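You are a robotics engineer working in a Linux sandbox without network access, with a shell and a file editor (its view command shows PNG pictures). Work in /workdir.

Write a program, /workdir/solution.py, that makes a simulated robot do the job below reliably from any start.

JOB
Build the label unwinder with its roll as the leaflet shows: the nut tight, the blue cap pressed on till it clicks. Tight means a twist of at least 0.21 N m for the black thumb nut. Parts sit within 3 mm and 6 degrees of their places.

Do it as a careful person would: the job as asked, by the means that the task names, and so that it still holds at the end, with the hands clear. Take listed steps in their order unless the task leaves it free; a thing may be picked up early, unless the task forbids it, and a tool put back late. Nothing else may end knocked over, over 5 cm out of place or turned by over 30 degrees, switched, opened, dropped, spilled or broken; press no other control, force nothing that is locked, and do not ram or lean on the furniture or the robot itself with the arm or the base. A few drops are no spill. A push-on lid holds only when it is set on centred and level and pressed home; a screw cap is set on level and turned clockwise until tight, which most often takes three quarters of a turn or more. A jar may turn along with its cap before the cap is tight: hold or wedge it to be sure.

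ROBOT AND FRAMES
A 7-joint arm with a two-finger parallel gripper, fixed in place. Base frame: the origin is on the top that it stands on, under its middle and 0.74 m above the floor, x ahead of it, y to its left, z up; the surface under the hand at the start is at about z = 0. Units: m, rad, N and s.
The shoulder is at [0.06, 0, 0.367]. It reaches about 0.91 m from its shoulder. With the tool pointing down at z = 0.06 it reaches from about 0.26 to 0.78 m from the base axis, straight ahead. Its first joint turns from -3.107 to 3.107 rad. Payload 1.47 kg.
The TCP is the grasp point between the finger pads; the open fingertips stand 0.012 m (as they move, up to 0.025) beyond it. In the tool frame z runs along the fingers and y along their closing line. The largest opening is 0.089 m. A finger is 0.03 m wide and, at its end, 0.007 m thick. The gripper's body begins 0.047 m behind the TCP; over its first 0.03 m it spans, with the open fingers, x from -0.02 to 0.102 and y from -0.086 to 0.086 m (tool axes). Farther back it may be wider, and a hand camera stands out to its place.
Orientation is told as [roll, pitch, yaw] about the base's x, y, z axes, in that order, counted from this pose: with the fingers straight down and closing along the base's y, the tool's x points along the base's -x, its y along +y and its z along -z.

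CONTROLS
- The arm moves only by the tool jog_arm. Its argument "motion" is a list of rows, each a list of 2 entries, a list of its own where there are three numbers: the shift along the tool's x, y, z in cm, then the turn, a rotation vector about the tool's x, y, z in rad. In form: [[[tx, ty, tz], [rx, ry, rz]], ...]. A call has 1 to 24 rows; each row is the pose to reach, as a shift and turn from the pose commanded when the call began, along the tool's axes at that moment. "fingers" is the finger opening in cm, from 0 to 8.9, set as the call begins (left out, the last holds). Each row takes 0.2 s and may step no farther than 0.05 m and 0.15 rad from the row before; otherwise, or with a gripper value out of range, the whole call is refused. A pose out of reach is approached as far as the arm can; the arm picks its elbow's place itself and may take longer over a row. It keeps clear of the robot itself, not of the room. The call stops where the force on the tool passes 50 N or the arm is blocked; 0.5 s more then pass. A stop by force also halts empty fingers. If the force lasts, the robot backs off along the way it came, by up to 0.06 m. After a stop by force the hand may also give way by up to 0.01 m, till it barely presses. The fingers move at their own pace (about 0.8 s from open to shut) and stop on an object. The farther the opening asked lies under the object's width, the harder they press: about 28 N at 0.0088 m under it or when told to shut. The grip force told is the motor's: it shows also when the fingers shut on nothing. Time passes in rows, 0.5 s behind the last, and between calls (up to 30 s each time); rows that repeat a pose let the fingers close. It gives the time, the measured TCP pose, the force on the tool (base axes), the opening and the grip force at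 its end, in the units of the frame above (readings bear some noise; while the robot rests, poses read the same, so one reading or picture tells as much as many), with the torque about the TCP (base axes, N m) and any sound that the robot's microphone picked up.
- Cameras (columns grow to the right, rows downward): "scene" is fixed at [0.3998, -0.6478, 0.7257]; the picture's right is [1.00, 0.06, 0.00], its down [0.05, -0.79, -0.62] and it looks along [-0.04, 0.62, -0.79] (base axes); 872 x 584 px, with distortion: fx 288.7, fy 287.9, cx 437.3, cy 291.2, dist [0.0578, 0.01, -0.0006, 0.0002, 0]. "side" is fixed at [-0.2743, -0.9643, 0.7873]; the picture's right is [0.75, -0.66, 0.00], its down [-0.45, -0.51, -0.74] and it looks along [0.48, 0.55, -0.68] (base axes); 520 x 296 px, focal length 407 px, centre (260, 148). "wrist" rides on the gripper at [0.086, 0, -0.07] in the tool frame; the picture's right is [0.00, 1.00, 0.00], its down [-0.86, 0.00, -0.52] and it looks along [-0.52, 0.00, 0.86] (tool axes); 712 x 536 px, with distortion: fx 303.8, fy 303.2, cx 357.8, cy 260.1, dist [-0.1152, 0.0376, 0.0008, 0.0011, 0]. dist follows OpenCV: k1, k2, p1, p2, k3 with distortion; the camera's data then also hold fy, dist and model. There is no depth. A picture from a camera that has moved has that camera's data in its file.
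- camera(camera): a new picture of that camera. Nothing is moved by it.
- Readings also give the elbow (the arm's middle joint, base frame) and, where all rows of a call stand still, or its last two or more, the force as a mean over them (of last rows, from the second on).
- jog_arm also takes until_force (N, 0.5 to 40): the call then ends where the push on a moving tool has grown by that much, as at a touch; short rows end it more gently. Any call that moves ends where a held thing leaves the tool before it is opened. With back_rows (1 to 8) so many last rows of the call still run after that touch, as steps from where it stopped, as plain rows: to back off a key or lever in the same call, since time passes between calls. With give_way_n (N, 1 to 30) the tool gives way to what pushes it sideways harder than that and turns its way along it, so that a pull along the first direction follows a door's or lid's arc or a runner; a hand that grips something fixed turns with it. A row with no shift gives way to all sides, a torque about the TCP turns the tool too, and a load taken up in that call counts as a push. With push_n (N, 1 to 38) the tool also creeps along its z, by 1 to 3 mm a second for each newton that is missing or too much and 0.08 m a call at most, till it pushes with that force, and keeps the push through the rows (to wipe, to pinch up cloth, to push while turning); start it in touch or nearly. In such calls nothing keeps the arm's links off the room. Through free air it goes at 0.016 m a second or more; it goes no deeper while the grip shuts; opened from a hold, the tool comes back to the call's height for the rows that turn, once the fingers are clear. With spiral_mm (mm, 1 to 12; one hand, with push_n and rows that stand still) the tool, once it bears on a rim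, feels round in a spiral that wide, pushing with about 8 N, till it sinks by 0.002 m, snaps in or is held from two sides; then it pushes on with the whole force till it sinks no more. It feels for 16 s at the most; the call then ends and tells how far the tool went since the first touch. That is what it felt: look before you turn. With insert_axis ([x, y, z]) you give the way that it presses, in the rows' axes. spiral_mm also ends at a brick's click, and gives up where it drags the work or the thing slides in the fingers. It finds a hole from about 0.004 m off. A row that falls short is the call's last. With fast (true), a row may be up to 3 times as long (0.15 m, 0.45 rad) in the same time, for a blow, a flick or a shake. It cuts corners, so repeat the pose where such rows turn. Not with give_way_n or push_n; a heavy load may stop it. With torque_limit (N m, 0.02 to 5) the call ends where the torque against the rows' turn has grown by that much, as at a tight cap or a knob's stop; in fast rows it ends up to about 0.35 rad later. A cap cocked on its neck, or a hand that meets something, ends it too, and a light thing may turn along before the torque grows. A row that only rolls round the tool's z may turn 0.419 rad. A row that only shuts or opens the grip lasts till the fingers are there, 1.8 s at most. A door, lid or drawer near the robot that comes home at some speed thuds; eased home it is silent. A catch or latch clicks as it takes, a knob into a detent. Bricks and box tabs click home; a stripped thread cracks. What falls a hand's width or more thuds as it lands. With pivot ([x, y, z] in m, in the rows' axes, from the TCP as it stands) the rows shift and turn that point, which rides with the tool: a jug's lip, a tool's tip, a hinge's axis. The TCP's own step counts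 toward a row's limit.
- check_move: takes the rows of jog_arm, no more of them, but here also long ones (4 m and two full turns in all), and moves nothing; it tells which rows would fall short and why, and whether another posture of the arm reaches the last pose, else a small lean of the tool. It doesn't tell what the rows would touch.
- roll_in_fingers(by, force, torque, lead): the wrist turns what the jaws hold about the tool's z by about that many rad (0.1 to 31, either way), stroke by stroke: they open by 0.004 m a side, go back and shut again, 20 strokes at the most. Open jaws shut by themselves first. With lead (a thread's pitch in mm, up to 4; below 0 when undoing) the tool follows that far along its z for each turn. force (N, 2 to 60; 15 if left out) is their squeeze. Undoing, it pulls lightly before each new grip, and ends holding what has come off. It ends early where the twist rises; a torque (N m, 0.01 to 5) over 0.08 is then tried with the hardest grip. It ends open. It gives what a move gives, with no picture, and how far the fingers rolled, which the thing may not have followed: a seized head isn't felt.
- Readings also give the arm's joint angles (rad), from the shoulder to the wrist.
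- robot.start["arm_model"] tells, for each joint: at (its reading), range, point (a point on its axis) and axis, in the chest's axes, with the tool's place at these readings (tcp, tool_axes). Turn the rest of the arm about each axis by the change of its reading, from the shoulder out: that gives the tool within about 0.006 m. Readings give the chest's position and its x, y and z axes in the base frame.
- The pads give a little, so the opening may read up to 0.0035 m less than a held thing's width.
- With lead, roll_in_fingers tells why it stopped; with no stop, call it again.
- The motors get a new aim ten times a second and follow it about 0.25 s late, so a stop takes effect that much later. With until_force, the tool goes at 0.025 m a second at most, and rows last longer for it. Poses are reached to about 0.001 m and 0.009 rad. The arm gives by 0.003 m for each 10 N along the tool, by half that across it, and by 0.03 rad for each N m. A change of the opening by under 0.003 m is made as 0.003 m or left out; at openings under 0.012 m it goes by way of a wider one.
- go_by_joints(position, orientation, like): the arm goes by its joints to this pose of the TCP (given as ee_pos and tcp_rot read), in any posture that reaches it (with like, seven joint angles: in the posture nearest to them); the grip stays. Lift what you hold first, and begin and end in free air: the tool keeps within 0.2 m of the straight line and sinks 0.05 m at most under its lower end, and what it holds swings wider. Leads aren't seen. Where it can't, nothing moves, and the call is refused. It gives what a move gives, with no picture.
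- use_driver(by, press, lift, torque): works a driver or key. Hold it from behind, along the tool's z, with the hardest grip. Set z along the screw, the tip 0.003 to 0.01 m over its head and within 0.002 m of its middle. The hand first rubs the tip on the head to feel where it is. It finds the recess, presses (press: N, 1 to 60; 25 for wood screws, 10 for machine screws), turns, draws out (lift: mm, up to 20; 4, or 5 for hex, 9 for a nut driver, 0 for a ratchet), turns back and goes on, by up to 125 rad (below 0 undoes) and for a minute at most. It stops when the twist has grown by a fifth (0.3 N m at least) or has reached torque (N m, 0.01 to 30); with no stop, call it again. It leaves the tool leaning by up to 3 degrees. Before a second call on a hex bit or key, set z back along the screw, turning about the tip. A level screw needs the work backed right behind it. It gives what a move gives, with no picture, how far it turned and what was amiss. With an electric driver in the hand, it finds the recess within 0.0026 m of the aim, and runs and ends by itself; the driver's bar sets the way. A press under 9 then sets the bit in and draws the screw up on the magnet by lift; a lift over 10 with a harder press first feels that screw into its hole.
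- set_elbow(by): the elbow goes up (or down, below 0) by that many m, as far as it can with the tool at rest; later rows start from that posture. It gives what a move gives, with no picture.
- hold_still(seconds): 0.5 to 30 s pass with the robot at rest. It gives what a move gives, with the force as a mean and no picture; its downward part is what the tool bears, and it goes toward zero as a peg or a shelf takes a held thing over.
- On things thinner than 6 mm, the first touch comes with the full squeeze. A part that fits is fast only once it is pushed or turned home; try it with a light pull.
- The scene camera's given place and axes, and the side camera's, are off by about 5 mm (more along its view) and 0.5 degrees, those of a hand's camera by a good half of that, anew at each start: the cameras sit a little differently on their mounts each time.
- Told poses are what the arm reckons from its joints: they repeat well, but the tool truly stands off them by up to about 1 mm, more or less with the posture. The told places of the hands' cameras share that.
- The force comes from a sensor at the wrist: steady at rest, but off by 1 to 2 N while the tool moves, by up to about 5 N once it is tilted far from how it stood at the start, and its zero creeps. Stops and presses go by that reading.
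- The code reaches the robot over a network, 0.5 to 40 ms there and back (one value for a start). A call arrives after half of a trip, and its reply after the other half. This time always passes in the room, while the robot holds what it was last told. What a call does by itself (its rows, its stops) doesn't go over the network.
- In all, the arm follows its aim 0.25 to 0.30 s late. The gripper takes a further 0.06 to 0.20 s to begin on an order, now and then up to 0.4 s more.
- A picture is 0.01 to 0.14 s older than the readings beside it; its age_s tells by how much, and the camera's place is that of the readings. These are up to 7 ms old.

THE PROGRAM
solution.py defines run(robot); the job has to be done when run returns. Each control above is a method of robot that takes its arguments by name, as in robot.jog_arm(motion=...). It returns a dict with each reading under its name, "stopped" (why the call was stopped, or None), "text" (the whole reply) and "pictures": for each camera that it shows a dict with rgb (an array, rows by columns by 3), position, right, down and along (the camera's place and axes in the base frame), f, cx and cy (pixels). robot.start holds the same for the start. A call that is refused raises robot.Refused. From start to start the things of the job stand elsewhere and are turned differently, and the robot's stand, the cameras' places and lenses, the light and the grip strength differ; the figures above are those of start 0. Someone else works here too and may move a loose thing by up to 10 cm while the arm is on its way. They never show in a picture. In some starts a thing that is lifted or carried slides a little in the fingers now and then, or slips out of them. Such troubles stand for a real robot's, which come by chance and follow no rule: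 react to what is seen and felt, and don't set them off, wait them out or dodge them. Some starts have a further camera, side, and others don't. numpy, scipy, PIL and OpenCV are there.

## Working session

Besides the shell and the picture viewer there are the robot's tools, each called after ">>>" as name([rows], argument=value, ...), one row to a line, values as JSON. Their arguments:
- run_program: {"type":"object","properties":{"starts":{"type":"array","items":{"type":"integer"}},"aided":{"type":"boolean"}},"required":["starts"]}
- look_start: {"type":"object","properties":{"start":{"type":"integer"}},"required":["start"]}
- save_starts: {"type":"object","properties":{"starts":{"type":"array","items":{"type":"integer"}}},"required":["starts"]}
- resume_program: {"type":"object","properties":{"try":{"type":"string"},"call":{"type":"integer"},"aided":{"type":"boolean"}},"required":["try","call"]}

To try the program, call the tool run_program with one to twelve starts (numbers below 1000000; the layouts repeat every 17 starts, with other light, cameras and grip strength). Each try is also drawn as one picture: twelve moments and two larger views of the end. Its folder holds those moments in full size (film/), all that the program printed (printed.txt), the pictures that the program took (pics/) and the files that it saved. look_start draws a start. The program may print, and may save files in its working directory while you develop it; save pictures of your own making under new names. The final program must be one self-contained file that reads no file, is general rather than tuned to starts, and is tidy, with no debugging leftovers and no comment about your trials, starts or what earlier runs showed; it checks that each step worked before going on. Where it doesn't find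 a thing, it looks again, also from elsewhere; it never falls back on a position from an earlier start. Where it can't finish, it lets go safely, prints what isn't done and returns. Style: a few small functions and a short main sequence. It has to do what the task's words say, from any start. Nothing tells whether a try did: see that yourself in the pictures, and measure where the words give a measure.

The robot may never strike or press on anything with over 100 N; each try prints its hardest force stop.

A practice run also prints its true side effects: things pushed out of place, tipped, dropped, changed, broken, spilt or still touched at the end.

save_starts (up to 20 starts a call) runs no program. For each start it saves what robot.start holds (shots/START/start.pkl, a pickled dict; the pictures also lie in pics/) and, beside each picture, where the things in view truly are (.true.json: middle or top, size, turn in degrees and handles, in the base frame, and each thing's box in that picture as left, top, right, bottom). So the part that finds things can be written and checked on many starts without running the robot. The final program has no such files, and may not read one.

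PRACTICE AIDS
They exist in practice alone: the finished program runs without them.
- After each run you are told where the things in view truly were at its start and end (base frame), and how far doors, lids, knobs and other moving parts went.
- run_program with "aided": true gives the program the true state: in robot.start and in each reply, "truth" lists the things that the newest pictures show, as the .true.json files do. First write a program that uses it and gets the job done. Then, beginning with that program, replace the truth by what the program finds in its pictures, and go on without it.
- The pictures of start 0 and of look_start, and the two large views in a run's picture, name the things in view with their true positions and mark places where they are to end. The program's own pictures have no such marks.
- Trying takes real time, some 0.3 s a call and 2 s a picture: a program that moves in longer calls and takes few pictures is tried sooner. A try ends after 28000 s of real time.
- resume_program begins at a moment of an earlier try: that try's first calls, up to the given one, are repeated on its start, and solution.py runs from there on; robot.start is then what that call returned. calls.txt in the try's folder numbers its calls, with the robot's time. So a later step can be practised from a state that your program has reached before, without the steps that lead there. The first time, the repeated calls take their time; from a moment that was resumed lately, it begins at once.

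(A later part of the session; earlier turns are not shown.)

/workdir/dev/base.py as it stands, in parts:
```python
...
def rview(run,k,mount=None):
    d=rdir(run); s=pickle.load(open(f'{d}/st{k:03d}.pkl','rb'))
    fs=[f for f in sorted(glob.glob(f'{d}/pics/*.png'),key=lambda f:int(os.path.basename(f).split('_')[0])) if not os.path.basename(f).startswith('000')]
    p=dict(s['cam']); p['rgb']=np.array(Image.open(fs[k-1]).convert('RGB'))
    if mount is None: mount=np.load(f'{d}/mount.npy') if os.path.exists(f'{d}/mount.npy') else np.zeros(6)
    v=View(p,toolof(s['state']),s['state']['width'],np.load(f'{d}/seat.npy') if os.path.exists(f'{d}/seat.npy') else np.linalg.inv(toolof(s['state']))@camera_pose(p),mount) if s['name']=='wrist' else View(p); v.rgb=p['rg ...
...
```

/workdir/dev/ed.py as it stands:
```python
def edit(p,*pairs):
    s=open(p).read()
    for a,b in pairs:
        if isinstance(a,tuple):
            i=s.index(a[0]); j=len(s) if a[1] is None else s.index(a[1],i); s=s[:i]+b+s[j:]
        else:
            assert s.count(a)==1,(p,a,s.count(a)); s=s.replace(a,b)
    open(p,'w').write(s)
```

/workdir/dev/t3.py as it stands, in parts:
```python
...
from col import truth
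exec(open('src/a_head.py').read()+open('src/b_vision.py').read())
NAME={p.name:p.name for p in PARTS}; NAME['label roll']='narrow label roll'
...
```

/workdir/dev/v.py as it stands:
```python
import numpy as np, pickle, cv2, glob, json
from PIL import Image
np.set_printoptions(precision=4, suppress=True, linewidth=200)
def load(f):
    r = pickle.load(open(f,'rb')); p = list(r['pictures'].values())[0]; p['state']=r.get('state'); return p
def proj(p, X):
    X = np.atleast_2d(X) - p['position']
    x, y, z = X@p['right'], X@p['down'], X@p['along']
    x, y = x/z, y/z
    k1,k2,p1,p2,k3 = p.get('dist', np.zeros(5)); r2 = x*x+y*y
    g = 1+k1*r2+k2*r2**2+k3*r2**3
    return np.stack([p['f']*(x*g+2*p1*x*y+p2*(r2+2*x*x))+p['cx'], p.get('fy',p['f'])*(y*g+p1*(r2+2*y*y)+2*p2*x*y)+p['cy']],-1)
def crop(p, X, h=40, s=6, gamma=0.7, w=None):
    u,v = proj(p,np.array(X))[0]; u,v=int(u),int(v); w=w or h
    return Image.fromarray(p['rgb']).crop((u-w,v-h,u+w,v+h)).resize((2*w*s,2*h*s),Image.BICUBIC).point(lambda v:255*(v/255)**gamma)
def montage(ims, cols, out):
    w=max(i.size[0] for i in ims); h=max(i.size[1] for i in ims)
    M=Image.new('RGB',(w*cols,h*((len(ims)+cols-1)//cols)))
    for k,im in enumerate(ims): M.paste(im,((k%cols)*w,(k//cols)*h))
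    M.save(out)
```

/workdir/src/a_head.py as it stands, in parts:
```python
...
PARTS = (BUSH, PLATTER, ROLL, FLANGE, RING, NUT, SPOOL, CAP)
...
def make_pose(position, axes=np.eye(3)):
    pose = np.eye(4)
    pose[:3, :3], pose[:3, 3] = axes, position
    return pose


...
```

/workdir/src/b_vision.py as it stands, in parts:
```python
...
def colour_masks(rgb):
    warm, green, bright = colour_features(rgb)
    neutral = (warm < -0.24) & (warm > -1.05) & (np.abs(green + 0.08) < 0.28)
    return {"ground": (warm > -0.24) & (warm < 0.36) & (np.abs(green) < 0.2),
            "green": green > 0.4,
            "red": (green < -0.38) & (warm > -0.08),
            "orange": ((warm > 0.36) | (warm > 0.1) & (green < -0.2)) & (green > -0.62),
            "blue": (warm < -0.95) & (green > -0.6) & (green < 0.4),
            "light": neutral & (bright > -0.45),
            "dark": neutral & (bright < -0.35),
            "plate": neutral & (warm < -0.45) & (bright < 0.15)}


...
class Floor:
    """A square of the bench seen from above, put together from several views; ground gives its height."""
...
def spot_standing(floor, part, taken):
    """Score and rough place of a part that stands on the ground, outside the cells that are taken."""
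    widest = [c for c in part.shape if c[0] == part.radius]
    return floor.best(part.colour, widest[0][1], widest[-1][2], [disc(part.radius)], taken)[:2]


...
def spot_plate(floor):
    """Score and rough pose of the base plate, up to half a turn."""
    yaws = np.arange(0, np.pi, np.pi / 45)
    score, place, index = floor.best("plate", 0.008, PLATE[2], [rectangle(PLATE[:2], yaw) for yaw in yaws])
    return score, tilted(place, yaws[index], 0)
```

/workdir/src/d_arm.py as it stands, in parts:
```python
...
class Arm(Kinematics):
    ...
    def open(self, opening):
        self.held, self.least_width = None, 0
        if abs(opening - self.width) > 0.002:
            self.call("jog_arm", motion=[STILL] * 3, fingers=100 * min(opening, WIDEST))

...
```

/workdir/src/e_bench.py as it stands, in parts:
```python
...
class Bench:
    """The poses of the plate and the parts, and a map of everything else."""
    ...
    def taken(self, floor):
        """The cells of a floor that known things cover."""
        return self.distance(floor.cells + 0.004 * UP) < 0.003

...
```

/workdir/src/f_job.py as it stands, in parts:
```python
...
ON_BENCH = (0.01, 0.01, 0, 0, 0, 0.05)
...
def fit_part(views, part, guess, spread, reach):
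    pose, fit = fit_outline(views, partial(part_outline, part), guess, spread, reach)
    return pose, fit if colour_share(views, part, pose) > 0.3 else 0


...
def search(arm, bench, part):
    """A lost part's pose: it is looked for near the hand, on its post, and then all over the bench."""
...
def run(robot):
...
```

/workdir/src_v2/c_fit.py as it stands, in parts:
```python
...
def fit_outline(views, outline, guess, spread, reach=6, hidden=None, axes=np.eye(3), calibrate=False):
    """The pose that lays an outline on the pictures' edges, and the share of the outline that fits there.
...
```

View /tmp/a.png

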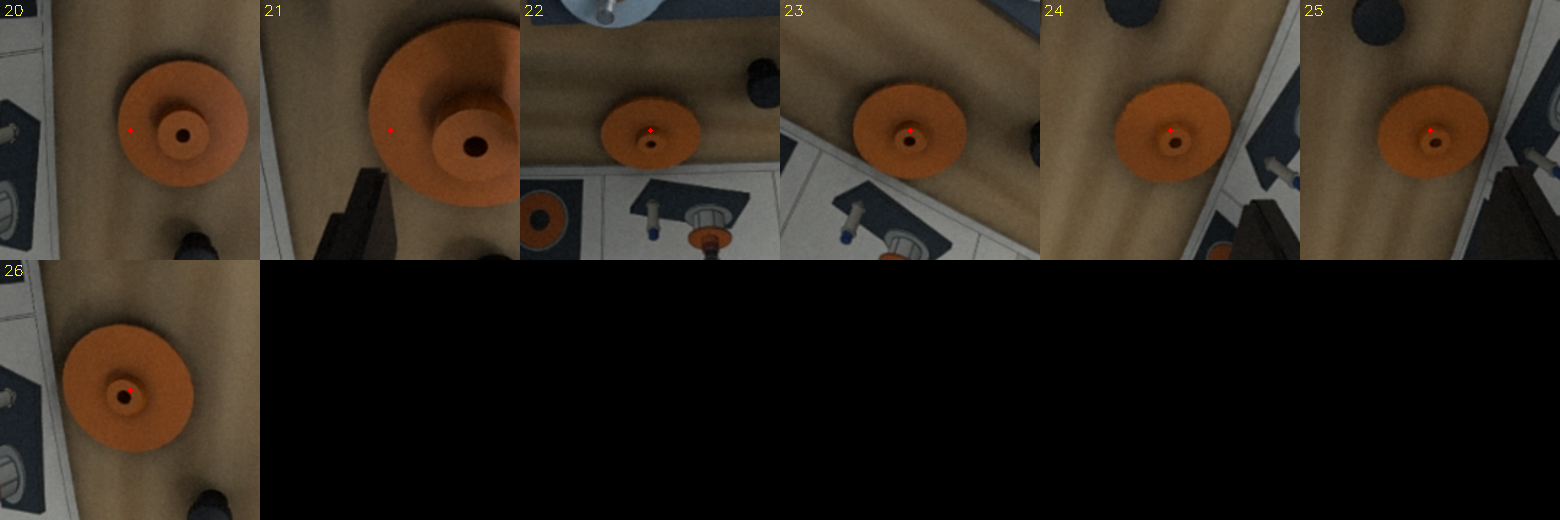

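```bash
cd /workdir && cat > dev/slips.py <<'E'
import glob,re,sys
for f in sorted(glob.glob('runs/*/log.txt')):
    t=open(f).read()
    if 'DROP' in t: continue
    if len(sys.argv)>1 and not re.search(sys.argv[1],f): continue
    L=t.split('\n')
    for i,l in enumerate(L):
        if l.startswith('Trouble'):
            prev=[x for x in L[:i] if x.startswith('  #') and ' p=' in x][-1]
            nxt=''
            for x in L[i+1:]:
                if x.startswith('Trouble'): break
                if x.startswith(' measure_anyhow') and 'None' not in x: nxt=re.sub(r'yaw.*','',x[16:]); break
                if x.startswith(' find_on_post') and 'None' not in x: nxt=x; break
            print(f[5:-8].ljust(12), l[17:70].ljust(54), prev.split()[1], re.search(r'p=\[[^]]*\]',prev)[0][2:].ljust(28), nxt)
E
python3 dev/slips.py '01[0-9]|02' | grep -v "no room"
```

```text
015_start0   red brake ring: the fingers hold nothing.              go_by [0.2005, -0.5096, 0.2032]    red brake ring [ 190.8 -564.8    0. ] tilt 0.0 
015_start13  grey platter: the fingers hold nothing.                jog_a [0.7058, 0.1587, 0.0563]     
015_start13  grey platter: the arm was stopped (the force on the t  go_by [0.1424, -0.4163, 0.297]     
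015_start13  grey platter: the hand did not get where it should (s  jog_a [0.1677, -0.446, 0.2977]     
015_start13  grey platter: the hand did not get where it should (s  jog_a [0.1963, -0.4743, 0.2993]    
015_start13  grey platter: the arm was stopped (the force on the t  go_by [0.2189, -0.5008, 0.3006]    
015_start13  grey platter: the hand did not get where it should (s  jog_a [0.2481, -0.5298, 0.3014]    
015_start21  red brake ring: the fingers hold nothing.              go_by [0.1805, -0.3571, 0.2025]    red brake ring [ 177.  -375.1    0. ] tilt 0.0 
015_start21  red brake ring: the fingers hold nothing.              go_by [0.234, -0.3065, 0.2035]     red brake ring [ 227.5 -320.5   14.4] tilt 0.0 
017_start1   blue end cap: it is not where it was seen.             jog_a [0.1814, -0.5116, 0.1995]    blue end cap [ 179.5 -512.2    0. ] tilt 0.0 
017_start1   blue end cap: it is not where it was seen.             jog_a [0.1792, -0.5124, 0.2004]    blue end cap [ 179.6 -512.     0. ] tilt 0.0 
017_start1   blue end cap: it is not where it was seen.             jog_a [0.1799, -0.5119, 0.2]       blue end cap [ 179.5 -512.3    0. ] tilt 0.0 
017_start10  black thumb nut: the fingers hold nothing.             go_by [0.2132, -0.3805, 0.2]       black thumb nut [ 158.7 -343.5    0. ] tilt 0.0 
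017_start13  orange flange: the fingers hold nothing.               go_by [0.5922, -0.0048, 0.2009]    orange flange [593.5  -3.5   0. ] tilt 0.0 
017_start13  red brake ring: the fingers hold nothing.              jog_a [0.2545, 0.0208, 0.0296]     red brake ring [318.6 -20.4   0. ] tilt 0.0 
017_start17  green bush: the fingers hold nothing.                  go_by [0.2833, -0.4382, 0.2036]    green bush [ 300.9 -455.6   14. ] tilt 0.0 
017_start17  black thumb nut: the fingers hold nothing.             jog_a [0.4027, -0.3671, 0.2002]    black thumb nut [ 217.2 -144.    11.5] tilt 77.1 
017_start17  black thumb nut: the hand did not get where it should  jog_a [0.2371, -0.1533, 0.0652]    black thumb nut [ 217.  -144.3   11.4] tilt 77.2 
017_start17  black thumb nut: the hand did not get where it should  jog_a [0.2375, -0.1537, 0.0652]    black thumb nut [ 217.  -144.3   11.4] tilt 77.3 
017_start17  black thumb nut: the hand did not get where it should  jog_a [0.2379, -0.1537, 0.0645]    black thumb nut [ 217.2 -144.2   11.5] tilt 77.3 
017_start17  black thumb nut: the hand did not get where it should  jog_a [0.2372, -0.1536, 0.0646]    black thumb nut [ 216.9 -143.8   11.5] tilt 77.3 
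017_start17  black thumb nut: the hand did not get where it should  jog_a [0.237, -0.1532, 0.0643]     
017_start20  red brake ring: the fingers hold nothing.              jog_a [0.4122, 0.2864, 0.055]      red brake ring [395.7 279.1   0. ] tilt 0.0 
017_start3   grey platter: the fingers hold nothing.                jog_a [0.5869, 0.0437, 0.0535]     grey platter [584.9  56.    0. ] tilt 0.0 
017_start3   red brake ring: the fingers hold nothing.              go_by [0.4304, 0.2105, 0.2003]     red brake ring [417.4 201.8  10.9] tilt 48.0 
017_start3   black thumb nut: the fingers hold nothing.             go_by [0.5466, 0.0627, 0.2029]     black thumb nut [558.3  46.4   0. ] tilt 0.0 
021_start22  orange flange: the fingers hold nothing.               jog_a [0.4151, -0.4062, 0.1912]    orange flange [ 447.6 -401.9   26. ] tilt 180.0 
021_start23  guide spool: it is not where it was seen.              jog_a [0.4524, 0.1687, 0.2001]     guide spool [ 365.1 -411.7    0. ] tilt 0.0 
021_start26  red brake ring: it does not go on to its post.         jog_a [0.266, -0.4256, 0.127]       find_on_post red brake ring 1.2 (0.0s)
021_start28  grey platter: the fingers hold nothing.                jog_a [0.2499, -0.1752, 0.1538]    grey platter [ 252.7 -174.9    0. ] tilt 0.0 
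021_start28  grey platter: the fingers hold nothing.                jog_a [0.2524, -0.174, 0.1712]     grey platter [ 247.2 -181.3    0. ] tilt 0.0 
021_start28  red brake ring: the fingers hold nothing.              jog_a [0.2709, -0.5457, 0.1996]    red brake ring [ 270.4 -547.4    0. ] tilt 0.0 
021_start29  grey platter: the fingers hold nothing.                jog_a [0.2526, 0.5065, 0.1527]     grey platter [252.9 508.8   0. ] tilt 0.0 
021_start29  grey platter: the fingers hold nothing.                jog_a [0.2522, 0.5068, 0.1591]     grey platter [245.3 512.3   0. ] tilt 0.0 
021_start30  green bush: it is not where it was seen.               jog_a [0.351, 0.1159, 0.0667]      green bush [300.8  96.3   0. ] tilt 0.0 
021_start30  grey platter: the fingers hold nothing.                jog_a [0.705, 0.1576, 0.1654]      grey platter [705.1 167.9   0. ] tilt 0.0 
021_start30  red brake ring: the fingers hold nothing.              go_by [0.395, 0.1852, 0.2]         red brake ring [356.7 175.6   0. ] tilt 0.0 
```

```bash
cd /workdir && for r in runs/021_*; do echo $r $(grep -m8 "^ spot_standing" $r/log.txt | awk '{for(i=1;i<=NF;i++) if($i ~ /^[01]\.[0-9][0-9]$/){print $(i-1), $i; break}}' | tr '\n' ' '); done; grep "spot_.* guide spool\|measure_anyhow\|Trouble" runs/021_start23/log.txt | cut -c1-150; N=$(grep -n "Trouble with the red" runs/021_start26/log.txt | cut -d: -f1); head -$((N+8)) runs/021_start26/log.txt | tail -32 | cut -c1-300
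```

```text
runs/021_start17 platter 0.87 flange 0.93 roll 0.69 nut 0.92 ring 0.85 spool 0.82 bush 0.89 cap 0.84
runs/021_start18 platter 0.77 flange 0.93 roll 0.57 nut 0.87 ring 0.77 spool 0.68 bush 0.84 cap 0.74
runs/021_start20 platter 0.91 flange 0.91 roll 0.73 nut 0.87 ring 0.91 spool 0.77 bush 0.82 cap 0.79
runs/021_start22 platter 0.86 flange 0.94 roll 0.67 nut 0.90 ring 0.88 spool 0.91 bush 0.84 cap 0.76
runs/021_start23 platter 0.82 flange 0.94 roll 0.64 nut 0.79 ring 0.82 spool 0.53 bush 0.85 cap 0.68
runs/021_start24 platter 0.89 flange 0.94 roll 0.72 nut 0.82 ring 0.86 spool 0.87 bush 0.88 cap 0.79
runs/021_start25 platter 0.90 flange 0.94 roll 0.76 nut 0.89 ring 0.89 spool 0.87 bush 0.87 cap 0.80
runs/021_start26 platter 0.85 flange 0.93 roll 0.70 nut 0.92 ring 0.84 spool 0.88 bush 0.87 cap 0.76
runs/021_start27 platter 0.89 flange 0.95 roll 0.65 nut 0.83 ring 0.88 spool 0.59 bush 0.88 cap 0.81
runs/021_start28 platter 0.89 flange 0.95 roll 0.72 nut 0.89 ring 0.86 spool 0.88 bush 0.86 cap 0.79
runs/021_start29 platter 0.89 flange 0.94 roll 0.56 nut 0.90 ring 0.86 spool 0.90 bush 0.84 cap 0.80
runs/021_start30 platter 0.88 flange 0.94 roll 0.65 nut 0.89 ring 0.84 spool 0.70 bush 0.87 cap 0.82
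 spot_standing guide spool 0.53 [0.453 0.168 0.   ] (0.1s)
 spot_standing guide spool 0.53 [0.386 0.17  0.   ] (0.0s)
Trouble with the guide spool: it is not where it was seen.
 spot_standing guide spool 0.36 [0.41  0.163 0.   ] (0.0s)
 spot_lying guide spool 0.54 [0.341 0.013 0.   ] (0.1s)
 spot_standing guide spool 0.14 [ 0.303 -0.04   0.   ] (0.0s)
 spot_lying guide spool 0.52 [0.342 0.011 0.   ] (0.0s)
 measure_anyhow guide spool None truth [] mid None (2.1s)
 spot_standing guide spool 0.36 [0.41  0.163 0.   ] (0.0s)
 spot_lying guide spool 0.52 [0.443 0.16  0.   ] (0.0s)
 spot_standing guide spool 0.37 [0.411 0.164 0.   ] (0.0s)
 spot_lying guide spool 0.52 [0.441 0.161 0.   ] (0.0s)
 measure_anyhow guide spool None truth [] mid None (1.9s)
 spot_standing guide spool 0.36 [0.41  0.163 0.   ] (0.0s)
 spot_lying guide spool 0.50 [ 0.272 -0.062  0.   ] (0.0s)
 spot_standing guide spool 0.08 [ 0.303 -0.037  0.   ] (0.0s)
 spot_lying guide spool 0.44 [ 0.273 -0.061  0.   ] (0.0s)
 measure_anyhow guide spool None truth [] mid None (2.2s)
 spot_standing guide spool 0.47 [ 0.518 -0.225  0.   ] (0.0s)
 spot_lying guide spool 0.64 [ 0.116 -0.327  0.014] (0.1s)
 spot_standing guide spool 0.33 [ 0.144 -0.362  0.014] (0.0s)
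 spot_lying guide spool 0.46 [ 0.129 -0.326  0.014] (0.0s)
 measure_anyhow guide spool None truth [] mid None (2.2s)
 spot_standing guide spool 0.47 [ 0.518 -0.225  0.   ] (0.0s)
 spot_lying guide spool 0.59 [0.446 0.204 0.   ] (0.1s)
 spot_standing guide spool 0.40 [0.411 0.166 0.   ] (0.0s)
 spot_lying guide spool 0.37 [0.447 0.256 0.   ] (0.0s)
 measure_anyhow guide spool None truth [] mid None (2.1s)
 spot_standing guide spool 0.47 [ 0.518 -0.225  0.   ] (0.0s)
 spot_lying guide spool 0.52 [ 0.512 -0.234  0.   ] (0.0s)
 spot_standing guide spool 0.46 [ 0.522 -0.224  0.   ] (0.0s)
 spot_lying guide spool 0.50 [ 0.51  -0.233  0.   ] (0.0s)
 measure_anyhow guide spool None truth [] mid None (2.5s)
 spot_standing guide spool 0.47 [ 0.536 -0.22   0.   ] (0.0s)
 spot_lying guide spool 0.64 [ 0.392 -0.415  0.   ] (0.0s)
 spot_standing guide spool 0.41 [ 0.366 -0.411  0.   ] (0.0s)
 spot_lying guide spool 0.63 [ 0.393 -0.417  0.   ] (0.0s)
 measure_anyhow guide spool None truth [] mid None (2.2s)
 spot_standing guide spool 0.47 [ 0.536 -0.22   0.   ] (0.0s)
 spot_lying guide spool 0.51 [ 0.506 -0.277  0.   ] (0.0s)
 spot_standing guide spool 0.34 [ 0.519 -0.243  0.   ] (0.0s)
 spot_lying guide spool 0.37 [ 0.504 -0.249  0.   ] (0.0s)
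 measure_anyhow guide spool None truth [] mid None (2.0s)
 spot_standing guide spool 0.47 [ 0.536 -0.22   0.   ] (0.0s)
 spot_lying guide spool 0.49 [ 0.506 -0.319  0.   ] (0.0s)
 spot_standing guide spool 0.34 [ 0.519 -0.345  0.   ] (0.0s)
 spot_lying guide spool 0.37 [ 0.504 -0.285  0.   ] (0.0s)
 measure_anyhow guide spool None truth [] mid None (2.1s)
 spot_standing guide spool 0.42 [-0.112 -0.166  0.   ] (0.0s)
 spot_lying guide spool 0.62 [-0.112 -0.148  0.   ] (0.1s)
 spot_standing guide spool 0.34 [-0.114 -0.147  0.   ] (0.0s)
 spot_lying guide spool 0.37 [-0.108 -0.186  0.   ] (0.0s)
 measure_anyhow guide spool None truth [] mid None (2.3s)
 spot_standing guide spool 0.43 [-0.112 -0.178  0.   ] (0.0s)
 spot_lying guide spool 0.69 [-0.112 -0.118  0.   ] (0.0s)
 spot_standing guide spool 0.34 [-0.114 -0.129  0.   ] (0.0s)
 spot_lying guide spool 0.37 [-0.108 -0.129  0.   ] (0.0s)
 measure_anyhow guide spool None truth [] mid None (2.1s)
 spot_standing guide spool 0.43 [-0.112 -0.178  0.   ] (0.0s)
 spot_lying guide spool 0.68 [-0.112 -0.175  0.   ] (0.0s)
 spot_standing guide spool 0.34 [-0.114 -0.144  0.   ] (0.0s)
 spot_lying guide spool 0.39 [-0.105 -0.123  0.   ] (0.0s)
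 measure_anyhow guide spool None truth [] mid None (2.2s)
 spot_standing guide spool 0.44 [-0.117 -0.202  0.   ] (0.0s)
 spot_lying guide spool 0.49 [-0.111 -0.217  0.   ] (0.1s)
 spot_standing guide spool 0.34 [-0.116 -0.27   0.   ] (0.0s)
 spot_lying guide spool 0.38 [-0.11  -0.177  0.   ] (0.0s)
 measure_anyhow guide spool None truth [] mid None (2.1s)
 spot_standing guide spool 0.44 [-0.117 -0.244  0.   ] (0.0s)
 spot_lying guide spool 0.50 [-0.111 -0.259  0.   ] (0.1s)
 spot_standing guide spool 0.33 [-0.116 -0.3    0.   ] (0.0s)
 spot_lying guide spool 0.37 [-0.107 -0.225  0.   ] (0.0s)
 measure_anyhow guide spool None truth [] mid None (1.9s)
 spot_standing guide spool 0.44 [-0.117 -0.286  0.   ] (0.0s)
 spot_lying guide spool 0.49 [-0.111 -0.301  0.   ] (0.0s)
 spot_standing guide spool 0.32 [-0.116 -0.354  0.   ] (0.0s)
 spot_lying guide spool 0.37 [-0.107 -0.321  0.   ] (0.0s)
 measure_anyhow guide spool None truth [] mid None (2.2s)
 spot_standing guide spool 0.47 [ 0.524 -0.619  0.   ] (0.0s)
 spot_lying guide spool 0.68 [ 0.404 -0.373  0.   ] (0.0s)
 spot_standing guide spool 0.40 [ 0.366 -0.411  0.   ] (0.0s)
 spot_lying guide spool 0.55 [ 0.396 -0.423  0.   ] (0.0s)
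 measure_anyhow guide spool None truth [] mid None (1.9s)
 spot_standing guide spool 0.47 [ 0.524 -0.619  0.   ] (0.0s)
 spot_lying guide spool 0.58 [ 0.374 -0.4    0.   ] (0.0s)
 spot_standing guide spool 0.40 [ 0.366 -0.411  0.   ] (0.0s)
 spot_lying guide spool 0.60 [ 0.39  -0.414  0.   ] (0.0s)
 measure_anyhow guide spool [ 365.1 -411.7    0. ] tilt 0.0 yaw 0.0 truth [] mid [ 0.3651 -0.4117  0.026 ] (2.0s)
 spot_standing guide spool 0.47 [ 0.524 -0.619  0.   ] (0.0s)
 spot_lying guide spool 0.56 [ 0.149 -0.415  0.014] (0.0s)
 spot_standing guide spool 0.79 [ 0.364 -0.41   0.   ] (0.0s)
 spot_standing guide spool 0.41 [ 0.363 -0.409  0.   ] (0.0s)
  #127 pic 28 wrist
 spot_standing red brake ring 0.90 [ 0.083 -0.359  0.   ] (0.0s)
 fit_outline red brake ring [  84.2 -357.2    0. ] tilt 0.0 yaw -0.0 d=[0.  0.7 0. ] q=1.00 (0.0s)
 fit_outline red brake ring [  84.2 -357.2    0. ] tilt 0.0 yaw -0.0 d=[0.  0.7 0. ] q=1.00 (0.0s)
 fit_outline red brake ring [  84.2 -357.2    0. ] tilt 0.0 yaw -0.0 d=[1.  1.7 0. ] q=1.00 (0.0s)
 fit_outline red brake ring [  84.2 -357.2    0. ] tilt 0.0 yaw -0.0 d=[1.  1.7 0. ] q=1.00 (0.0s)
  #128 jog_a {'motion': 9, 'until_force': 8} t=225.1 p=[0.0842, -0.3573, 0.0272] r=[0.0, 0.0, 1.63] F=[-0.3, -0.5, 0.6] Tz=0.02 w=0.048 g=0.1 q=[-0. -0.]  
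  #129 jog_a {'motion': 4, 'fingers': 2.3} t=226.9 p=[0.0843, -0.3573, 0.027] r=[0.0, 0.0, 1.63] F=[-0.4, -0.4, 0.5] Tz=0.02 w=0.0284 g=13.8 q=[-0. -0.]  
  #130 jog_a {'motion': 3, 'until_force': 7} t=228.1 p=[0.0844, -0.3571, 0.039] r=[0.0, 0.0, 1.63] F=[-0.4, -0.7, 0.3] Tz=0.01 w=0.0284 g=13.1 q=[-0. -0.]  
  #131 jog_a {'motion': 7} t=230.1 p=[0.0839, -0.3571, 0.1999] r=[-0.002, 0.0, 1.63] F=[-0.3, -0.7, 0.1] Tz=0.02 w=0.0284 g=13.2 q=[-0.1  0. ]  
  #132 go_by {} t=232.3 p=[0.266, -0.4258, 0.2005] r=[0.002, 0.0, -3.063] F=[-0.3, -0.2, 0.3] Tz=0.02 w=0.0284 g=13.1 q=[-0.  -1.2]  
  #133 jog_a {'motion': 1} t=233.1 p=[0.2657, -0.4254, 0.1789] r=[0.0, 0.0, -3.067] F=[0.3, -0.5, 0.4] Tz=0.03 w=0.0284 g=13.8 q=[-0.  -1.2]  
  #134 jog_a {'motion': 4, 'until_force': 8} t=234.4 p=[0.2656, -0.4255, 0.1588] r=[0.0, 0.0, -3.067] F=[-0.2, -0.2, 0.4] Tz=0.02 w=0.0284 g=13.4 q=[-0.  -1.2]  
  #135 pic 29 wrist
 fit_outline red brake ring [ 264.6 -424.9  132.2] tilt 0.2 yaw 90.9 d=[-0.9  0.6  0.4] q=0.98 (0.0s)
 fit_outline base [ 273.  -459.4    0. ] tilt 0.0 yaw -77.8 d=[0.2 0.6 0. ] q=0.77 (0.1s)
  #136 jog_a {'motion': 1} t=235.4 p=[0.267, -0.4255, 0.1484] r=[0.0, 0.0, -3.067] F=[-0.2, -0.5, 0.5] Tz=0.03 w=0.0284 g=14.4 q=[-0.  -1.2]  
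  #137 jog_a {'motion': 12, 'until_force': 6} t=238.0 p=[0.2673, -0.4256, 0.1358] r=[0.0, 0.0, -3.067] F=[-0.2, -0.2, 0.9] Tz=0.02 w=0.0284 g=13.0 q=[-0.  -1.2] stopped in row 11: the force on the tool changed by as much as was asked; the commanded po 
  #138 jog_a {'motion': 9, 'until_force': 9} t=239.4 p=[0.2679, -0.4257, 0.1322] r=[0.0, 0.0, -3.067] F=[-0.7, -0.2, 0.2] Tz=0.02 w=0.028 g=12.8 q=[-0.  -1.2] stopped in row 4: the force on the tool changed by as much as was asked; the commanded pos 
  #139 jog_a {'motion': 3, 'push_n': 5, 'spiral_mm': 4} t=246.1 p=[0.2664, -0.4257, 0.128] r=[0.004, 0.014, -3.058] F=[0.2, -1.1, 1.1] Tz=0.02 w=0.0292 g=15.9 q=[-0.  -1.2] stopped in row 3: it sank and bears again, or is held from two sides; the commanded pose i ['the tool went since the first touc
  #140 jog_a {'motion': 6, 'until_force': 9} t=247.3 p=[0.2664, -0.4258, 0.1278] r=[0.004, 0.014, -3.058] F=[-0.2, -0.7, 0.9] Tz=0.01 w=0.0292 g=15.6 q=[-0.  -1.2] stopped in row 3: the force on the tool changed by as much as was asked; the commanded pos 
  #141 jog_a {'motion': 3, 'push_n': 5, 'spiral_mm': 2} t=264.5 p=[0.2662, -0.4256, 0.1272] r=[0.009, 0.014, -3.077] F=[0.0, 0.1, 5.8] Tz=0.0 w=0.0292 g=16.4 q=[-0.  -1.2]  ['the tool went since the first touch: [-0.0001, 0.0002, -0.0006]']
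  #142 jog_a {'motion': 6, 'until_force': 9} t=265.8 p=[0.266, -0.4256, 0.127] r=[0.009, 0.021, -3.065] F=[1.7, -3.3, -0.4] Tz=0.0 w=0.0292 g=16.3 q=[-0.  -1.2] stopped in row 4: the force on the tool changed by as much as was asked; the commanded pos 
Trouble with the red brake ring: it does not go on to its post.
  #143 jog_a {'motion': 3, 'until_force': 7} t=266.8 p=[0.2654, -0.4239, 0.128] r=[0.002, 0.017, -3.063] F=[0.0, 0.1, 3.0] Tz=0.01 w=0.0292 g=15.7 q=[-0.  -1.2] stopped in row 2: the force on the tool changed by as much as was asked; the commanded pos 
  #144 jog_a {'motion': 24, 'until_force': 4} t=267.9 p=[0.2653, -0.4239, 0.1277] r=[0.004, 0.017, -3.063] F=[0.4, -1.3, 0.4] Tz=0.0 w=0.0292 g=15.8 q=[-0.  -1.2] stopped in row 3: the force on the tool changed by as much as was asked; the commanded pos 
  #145 jog_a {'motion': 3, 'fingers': 4.72} t=269.3 p=[0.2653, -0.424, 0.1276] r=[0.004, 0.017, -3.063] F=[0.3, -0.5, 0.4] Tz=0.02 w=0.0476 g=0.0 q=[-0.  -1.2]  
  #146 jog_a {'motion': 3} t=270.5 p=[0.2649, -0.4237, 0.1997] r=[0.004, 0.017, -3.063] F=[-0.3, 0.0, 0.5] Tz=0.03 w=0.0476 g=0.0 q=[-0.  -1.2]  
  #147 jog_a {'motion': 3, 'fingers': 8.9} t=272.1 p=[0.2652, -0.424, 0.2001] r=[0.001, 0.01, -3.056] F=[-0.2, -0.4, 0.3] Tz=0.01 w=0.0888 g=0.0 q=[-0.  -1.2]  
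  #148 go_by {} t=273.6 p=[0.3039, -0.3771, 0.1995] r=[0.002, -0.002, -2.257] F=[0.1, -0.6, 0.2] Tz=0.02 w=0.0888 g=0.1 q=[ 0.1 -1.9]  
  #149 pic 30 wrist
  #150 go_by {} t=276.5 p=[0.2912, -0.4781, 0.2001] r=[0.003, 0.0, 2.021] F=[0.0, -0.7, 0.2] Tz=0.03 w=0.0888 g=0.1 q=[-0. -0.]  
```

```bash
cd /workdir && cat > /tmp/t.py <<'E'
exec(open('dev/base.py').read())
def mim(v):
    im=np.zeros(v.image.shape,np.uint8)
    for k,col in (('ground',(120,90,50)),('light',(230,230,230)),('dark',(70,70,90)),('green',(0,200,0)),('red',(255,0,0)),('orange',(255,140,0)),('blue',(0,0,255))): im[v.masks[k]]=col
    return im
ims=[]
for k in (1,2,3,5,6,7):
    v=rview('021_start23',k); ims.append(cv2.resize(np.vstack([v.rgb,mim(v)]),None,fx=.6,fy=.6,interpolation=cv2.INTER_AREA))
Image.fromarray(np.vstack([np.hstack(ims[:3]),np.hstack(ims[3:])])).save('/tmp/a.png')
E
python3 /tmp/t.py
```

```text
(no output)
```

View /tmp/a.png

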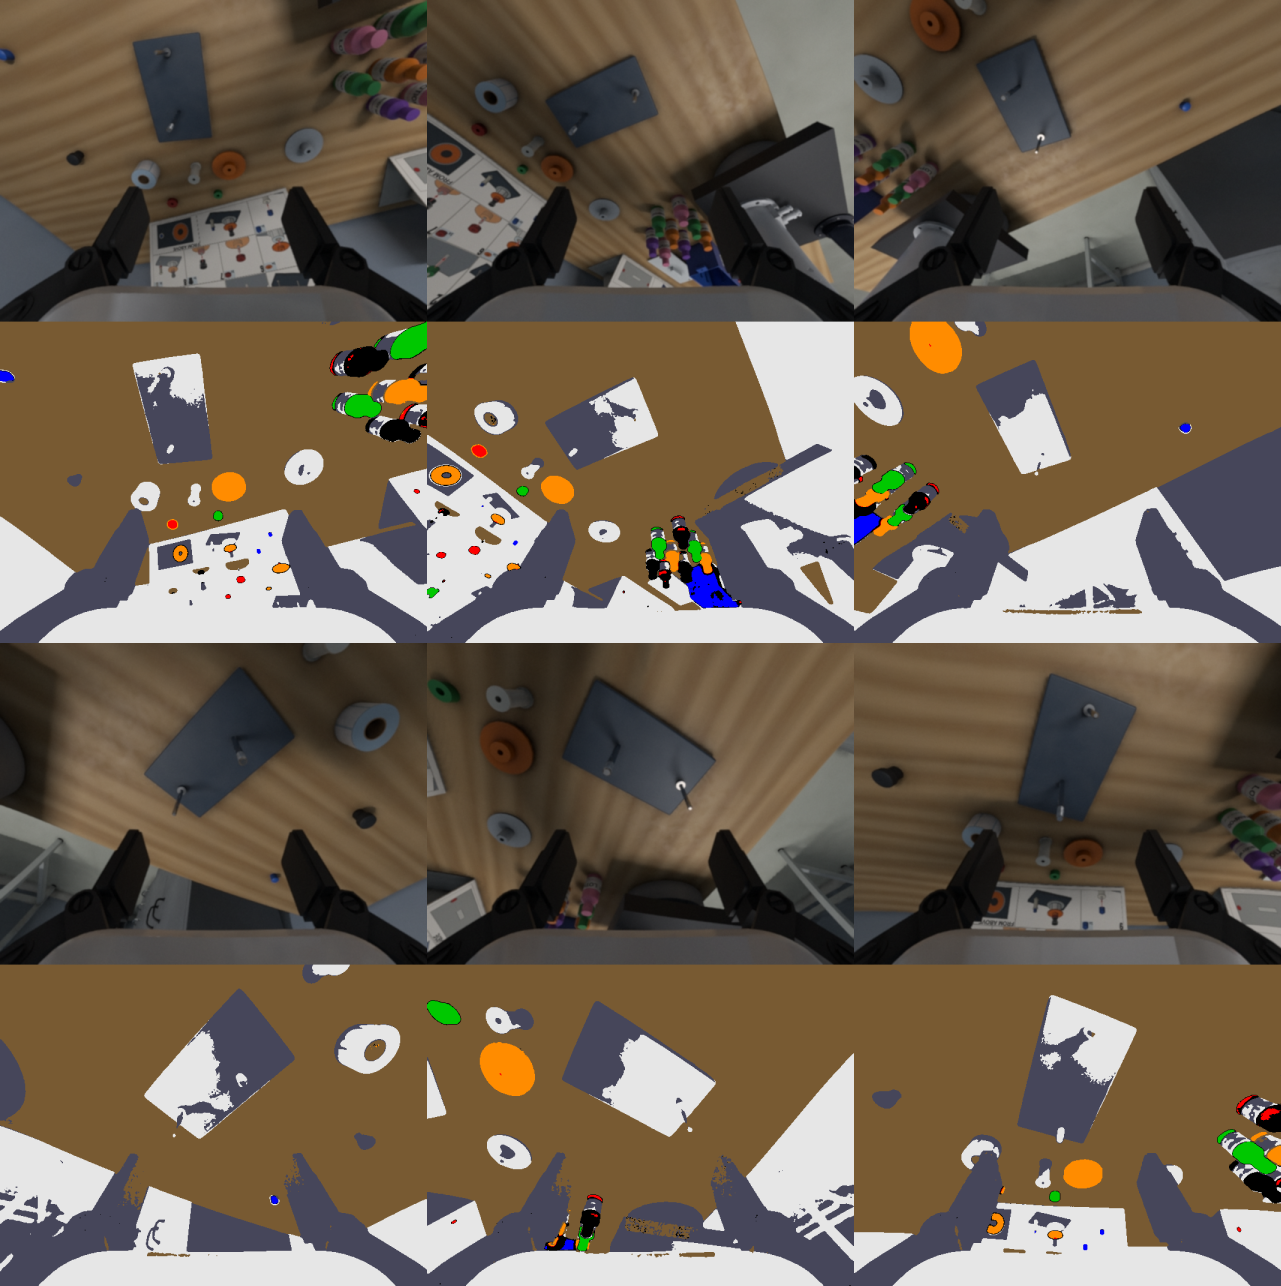

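```bash
cd /workdir && ls shots/23 shots/23/pics; python3 -c "
import json;d=json.load(open('shots/23/pics/000_scene.true.json'));print(str(d)[:600])"; cat > dev/spots.py <<'E'
exec(open('dev/base.py').read())
import json, multiprocessing as mp
def truth(n):
    T={}
    for m in (n,n%17,n%17+17):
      for f in glob.glob(f'shots/{m}/pics/*.true.json'):
        d=json.load(open(f)); d=d if isinstance(d,list) else d.get('things',d)
        for t in d: T.setdefault(t['name'],t)
    return T
def one(run):
    n=int(run.split('start')[1]); T=truth(n); mount=np.zeros(6)
    if not os.path.exists(f'runs/{run}/st007.pkl'): return ''
    first=1
    if pickle.load(open(f'runs/{run}/st005.pkl','rb'))['name']!='wrist': first=6
    views=[rview(run,k,mount) for k in range(first,first+7)]; b=Bench()
    _,pl=spot_plate(Floor(views[2:],views[-1].tool[:2,3],0.26)); b.plate,fit=fit_outline(views,plate_outline,pl,ON_BENCH,10,calibrate=True)
    floor=Floor(views,b.plate[:2,3],0.62); out=run.ljust(12)
    for part in sorted(PARTS,key=lambda p:-p.radius):
        t=[v for k,v in T.items() if part.name.split()[-1] in k and 'bottle' not in k]
        c=np.array(t[0]['centre']); near=np.linalg.norm((floor.cells-c)[...,:2],axis=2)
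        s1,p1=spot_standing(floor,part,b.taken(floor)|(near>part.radius+0.012)&False)
        ok=np.linalg.norm((p1-c)[:2])<0.012
        s2,p2=spot_standing(floor,part,b.taken(floor)|(np.linalg.norm((floor.cells-p1)[...,:2],axis=2)<part.radius+0.01))
        f1=fit_part(views,part,make_pose(p1),ON_BENCH,4)[1]; f2=fit_part(views,part,make_pose(p2),ON_BENCH,4)[1]
        b.loose[part]=make_pose([*c[:2],0])
        if part.colour in('light','dark') or not ok or s1-s2<0.25: out+=f" {part.name.split()[-1][:4]}{'' if ok else '!!'} {s1:.2f}/{s2:.2f} f{f1:.2f}/{f2:.2f}"
    return out
if __name__=='__main__':
    runs=[os.path.basename(r) for p in sys.argv[1:] for r in sorted(glob.glob(f'runs/{p}'))]
    with mp.Pool(os.cpu_count()) as P:
        for o in P.imap(one,runs): print(o)
E
nproc; OMP_NUM_THREADS=1 python3 dev/spots.py '021_*' '017_*' '015_*'
```

```text
shots/23:
pics
start.pkl

shots/23/pics:
000_scene.json
000_scene.png
000_scene.true.json
000_side.json
000_side.png
000_side.true.json
000_wrist.json
000_wrist.png
000_wrist.true.json
{'time_s': 0.0, 'things': [{'name': 'unwinder base', 'centre': [0.188, -0.379, 0.055], 'size': [0.2, 0.12, 0.11], 'yaw': 166.0, 'tilt': 0, 'foot_top_z': [0.0, 0.11], 'box': [313, 348, 403, 470]}, {'name': 'green bush', 'centre': [0.464, -0.388, 0.006], 'size': [0.024, 0.024, 0.012], 'yaw': -171.0, 'tilt': 0, 'foot_top_z': [0.0, 0.012], 'box': [360, 277, 371, 287]}, {'name': 'grey platter', 'centre': [0.395, -0.152, 0.014], 'size': [0.09, 0.09, 0.028], 'yaw': -66.0, 'tilt': 0, 'foot_top_z': [0.0, 0.028], 'box': [231, 305, 279, 343]}, {'name': 'narrow label roll', 'centre': [0.334, -0.528, 0.02]
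2
021_start17  plat 0.87/0.64 f0.82/0.17 roll 0.69/0.39 f0.96/0.26 nut 0.91/0.55 f1.00/0.32 spoo 0.82/0.48 f0.92/0.31
021_start18  plat 0.77/0.61 f0.75/0.15 roll 0.57/0.38 f0.95/0.33 nut 0.87/0.63 f0.96/0.21 spoo 0.67/0.47 f0.86/0.25
021_start20  plat 0.91/0.59 f0.78/0.27 roll 0.73/0.42 f0.89/0.25 nut 0.87/0.46 f0.85/0.19 spoo 0.77/0.53 f0.90/0.23
021_start22  plat 0.86/0.63 f0.77/0.25 roll 0.67/0.39 f0.96/0.23 nut 0.90/0.48 f0.98/0.39 spoo 0.91/0.43 f0.90/0.26
021_start23  plat 0.82/0.63 f0.74/0.18 roll 0.64/0.41 f0.92/0.20 nut 0.79/0.54 f0.90/0.05 spoo!! 0.56/0.49 f0.37/0.29
021_start24  plat 0.89/0.64 f0.78/0.17 roll 0.72/0.47 f0.95/0.20 nut 0.81/0.45 f0.93/0.30 spoo 0.87/0.55 f0.96/0.26
021_start25  plat 0.90/0.61 f0.73/0.44 roll 0.76/0.41 f0.87/0.27 nut 0.89/0.52 f0.99/0.38 spoo 0.87/0.51 f0.95/0.36
021_start26  plat 0.86/0.63 f0.81/0.39 roll 0.70/0.55 f0.90/0.11 nut 0.92/0.48 f1.00/0.28 spoo 0.89/0.44 f0.88/0.22
021_start27  plat 0.89/0.64 f0.73/0.32 roll 0.66/0.43 f0.96/0.23 nut 0.83/0.45 f0.99/0.18 spoo 0.59/0.47 f0.87/0.18
021_start28  plat 0.89/0.67 f0.83/0.32 roll 0.72/0.44 f0.97/0.13 nut 0.89/0.47 f0.97/0.23 spoo 0.88/0.66 f0.94/0.13
021_start29  plat 0.89/0.59 f0.79/0.24 roll 0.56/0.43 f0.89/0.25 nut 0.90/0.49 f0.98/0.36 spoo 0.90/0.43 f0.95/0.21
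021_start30  plat 0.88/0.61 f0.77/0.23 roll 0.65/0.47 f0.91/0.15 nut 0.89/0.51 f1.00/0.00 spoo 0.70/0.47 f0.89/0.10
017_start1   plat 0.82/0.60 f0.87/0.24 roll 0.60/0.38 f0.95/0.30 nut 0.84/0.62 f1.00/0.33 spoo 0.67/0.50 f0.87/0.25
017_start10  plat 0.90/0.66 f0.73/0.36 roll 0.67/0.43 f0.93/0.23 nut 0.70/0.55 f0.99/0.28 spoo 0.56/0.51 f0.88/0.28
017_start13  plat 0.90/0.60 f0.71/0.27 roll 0.63/0.47 f0.90/0.17 nut 0.85/0.51 f1.00/0.00 spoo 0.66/0.52 f0.85/0.27
017_start14  plat 0.90/0.63 f0.85/0.31 roll 0.70/0.38 f0.97/0.24 nut 0.90/0.55 f0.98/0.09 spoo 0.76/0.43 f0.92/0.23
017_start17  plat 0.87/0.64 f0.86/0.15 roll 0.69/0.39 f0.94/0.29 nut 0.92/0.53 f0.95/0.30 spoo 0.82/0.52 f0.89/0.31
017_start20  plat 0.90/0.60 f0.81/0.26 roll 0.72/0.42 f0.96/0.21 nut 0.88/0.46 f0.93/0.15 spoo 0.81/0.59 f0.93/0.26
017_start3   plat 0.91/0.60 f0.82/0.22 roll 0.70/0.42 f0.98/0.26 nut 0.86/0.46 f0.99/0.15 spoo 0.64/0.59 f0.89/0.26
017_start5   plat 0.84/0.65 f0.81/0.19 roll 0.71/0.39 f0.96/0.28 nut 0.88/0.49 f0.99/0.39 spoo 0.93/0.58 f0.96/0.29
015_start0   plat 0.87/0.64 f0.85/0.21 roll 0.71/0.39 f0.95/0.25 nut 0.91/0.51 f0.99/0.46 spoo 0.89/0.53 f0.91/0.20
015_start11  plat 0.87/0.67 f0.82/0.25 roll 0.73/0.45 f0.98/0.20 nut 0.92/0.41 f1.00/0.19 spoo 0.91/0.67 f0.90/0.15
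015_start13  plat 0.88/0.60 f0.76/0.27 roll 0.64/0.47 f0.92/0.21 nut 0.85/0.49 f1.00/0.43 spoo 0.69/0.50 f0.86/0.24
015_start21  plat 0.91/0.62 f0.75/0.20 roll 0.75/0.41 f0.94/0.37 nut 0.72/0.47 f0.99/0.18 spoo 0.90/0.46 f0.97/0.26
```

```bash
cd /workdir && cp -r src src_v3 && cat > /tmp/e.py <<'E'
exec(open('dev/ed.py').read())
edit('src/b_vision.py',
("""    return {"ground": (warm > -0.24) & (warm < 0.36) & (np.abs(green) < 0.2),
""","""    ground = (warm > -0.24) & (warm < 0.36) & (np.abs(green) < 0.2)
    shade = ndimage.uniform_filter(np.minimum(bright, 0) * ground, 61) / (ndimage.uniform_filter(1.0 * ground, 61) + 0.05)
    return {"ground": ground,
"""),
("neutral & (bright > -0.45)","neutral & (bright > shade - 0.45)"),
("neutral & (bright < -0.35)","neutral & (bright < 0.5 * shade - 0.35)"))
E
python3 /tmp/e.py;  OMP_NUM_THREADS=1 python3 dev/spots.py '021_*' '017_*' '015_*'
```

```text
021_start17  plat 0.91/0.65 f0.82/0.17 roll 0.71/0.39 f0.96/0.26 nut 0.91/0.40 f1.00/0.04 spoo 0.83/0.49 f0.92/0.11
021_start18  plat 0.81/0.66 f0.75/0.17 roll 0.69/0.38 f0.95/0.33 nut 0.87/0.63 f0.96/0.21 spoo 0.89/0.47 f0.86/0.25
021_start20  plat 0.91/0.60 f0.78/0.27 roll 0.74/0.42 f0.89/0.25 nut 0.87/0.46 f0.85/0.19 spoo 0.83/0.54 f0.90/0.15
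021_start22  plat 0.91/0.65 f0.77/0.25 roll 0.71/0.44 f0.96/0.32 nut 0.90/0.42 f0.98/0.29 spoo 0.91/0.56 f0.90/0.15
021_start23  plat 0.86/0.68 f0.74/0.18 roll 0.74/0.41 f0.92/0.20 nut 0.79/0.47 f0.90/0.17 spoo 0.92/0.56 f0.92/0.37
021_start24  plat 0.89/0.64 f0.78/0.17 roll 0.72/0.47 f0.95/0.20 nut 0.81/0.45 f0.93/0.30 spoo 0.89/0.57 f0.96/0.26
021_start25  plat 0.92/0.61 f0.73/0.44 roll 0.76/0.41 f0.87/0.27 nut 0.89/0.39 f0.99/0.14 spoo 0.87/0.51 f0.95/0.36
021_start26  plat 0.90/0.63 f0.81/0.39 roll 0.70/0.55 f0.90/0.11 nut 0.92/0.41 f1.00/0.34 spoo 0.89/0.53 f0.88/0.15
021_start27  plat 0.90/0.64 f0.73/0.32 roll 0.66/0.43 f0.96/0.23 nut 0.77/0.45 f0.98/0.18 spoo 0.79/0.47 f0.87/0.18
021_start28  plat 0.91/0.68 f0.83/0.32 roll 0.73/0.44 f0.97/0.13 nut 0.89/0.44 f0.97/0.14 spoo 0.90/0.66 f0.94/0.13
021_start29  plat 0.89/0.62 f0.79/0.24 roll 0.65/0.44 f0.89/0.25 nut 0.88/0.45 f0.98/0.10 spoo 0.90/0.50 f0.95/0.19
021_start30  plat 0.90/0.64 f0.77/0.26 roll 0.71/0.47 f0.91/0.15 nut 0.89/0.51 f1.00/0.00 spoo 0.77/0.51 f0.89/0.24
017_start1   plat 0.86/0.63 f0.87/0.24 roll 0.67/0.38 f0.95/0.30 nut 0.84/0.62 f1.00/0.33 spoo 0.78/0.50 f0.87/0.25
017_start10  plat 0.91/0.66 f0.73/0.36 roll 0.67/0.43 f0.93/0.23 nut 0.65/0.55 f0.99/0.28 spoo 0.84/0.51 f0.88/0.28
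017_start13  plat 0.91/0.63 f0.71/0.26 roll 0.72/0.47 f0.90/0.17 nut 0.85/0.51 f1.00/0.00 spoo 0.74/0.52 f0.85/0.27
017_start14  plat 0.90/0.64 f0.85/0.31 roll 0.72/0.41 f0.97/0.19 nut 0.90/0.55 f0.98/0.09 spoo 0.80/0.47 f0.92/0.22
017_start17  plat 0.91/0.65 f0.86/0.15 roll 0.71/0.39 f0.94/0.29 nut 0.92/0.41 f0.95/0.05 spoo 0.82/0.52 f0.89/0.31
017_start20  plat 0.91/0.60 f0.81/0.26 roll 0.73/0.42 f0.96/0.21 nut 0.88/0.46 f0.93/0.15 spoo 0.84/0.60 f0.93/0.26
017_start3   plat 0.92/0.60 f0.82/0.22 roll 0.71/0.42 f0.98/0.26 nut 0.86/0.46 f0.99/0.15 spoo 0.69/0.59 f0.89/0.26
017_start5   plat 0.89/0.67 f0.81/0.19 roll 0.75/0.39 f0.96/0.28 nut 0.88/0.42 f0.99/0.17 spoo 0.93/0.58 f0.96/0.29
015_start0   plat 0.90/0.66 f0.85/0.21 roll 0.72/0.46 f0.95/0.26 nut 0.91/0.49 f0.99/0.32 spoo 0.90/0.53 f0.91/0.20
015_start11  plat 0.89/0.68 f0.82/0.25 roll 0.73/0.61 f0.98/0.20 nut 0.92/0.41 f1.00/0.19 spoo 0.92/0.67 f0.90/0.15
015_start13  plat 0.90/0.63 f0.76/0.28 roll 0.72/0.47 f0.92/0.21 nut 0.85/0.47 f1.00/0.34 spoo 0.76/0.50 f0.86/0.24
015_start21  plat 0.92/0.62 f0.75/0.20 roll 0.75/0.41 f0.94/0.37 nut 0.60/0.39 f0.99/0.19 spoo 0.91/0.46 f0.97/0.26
```

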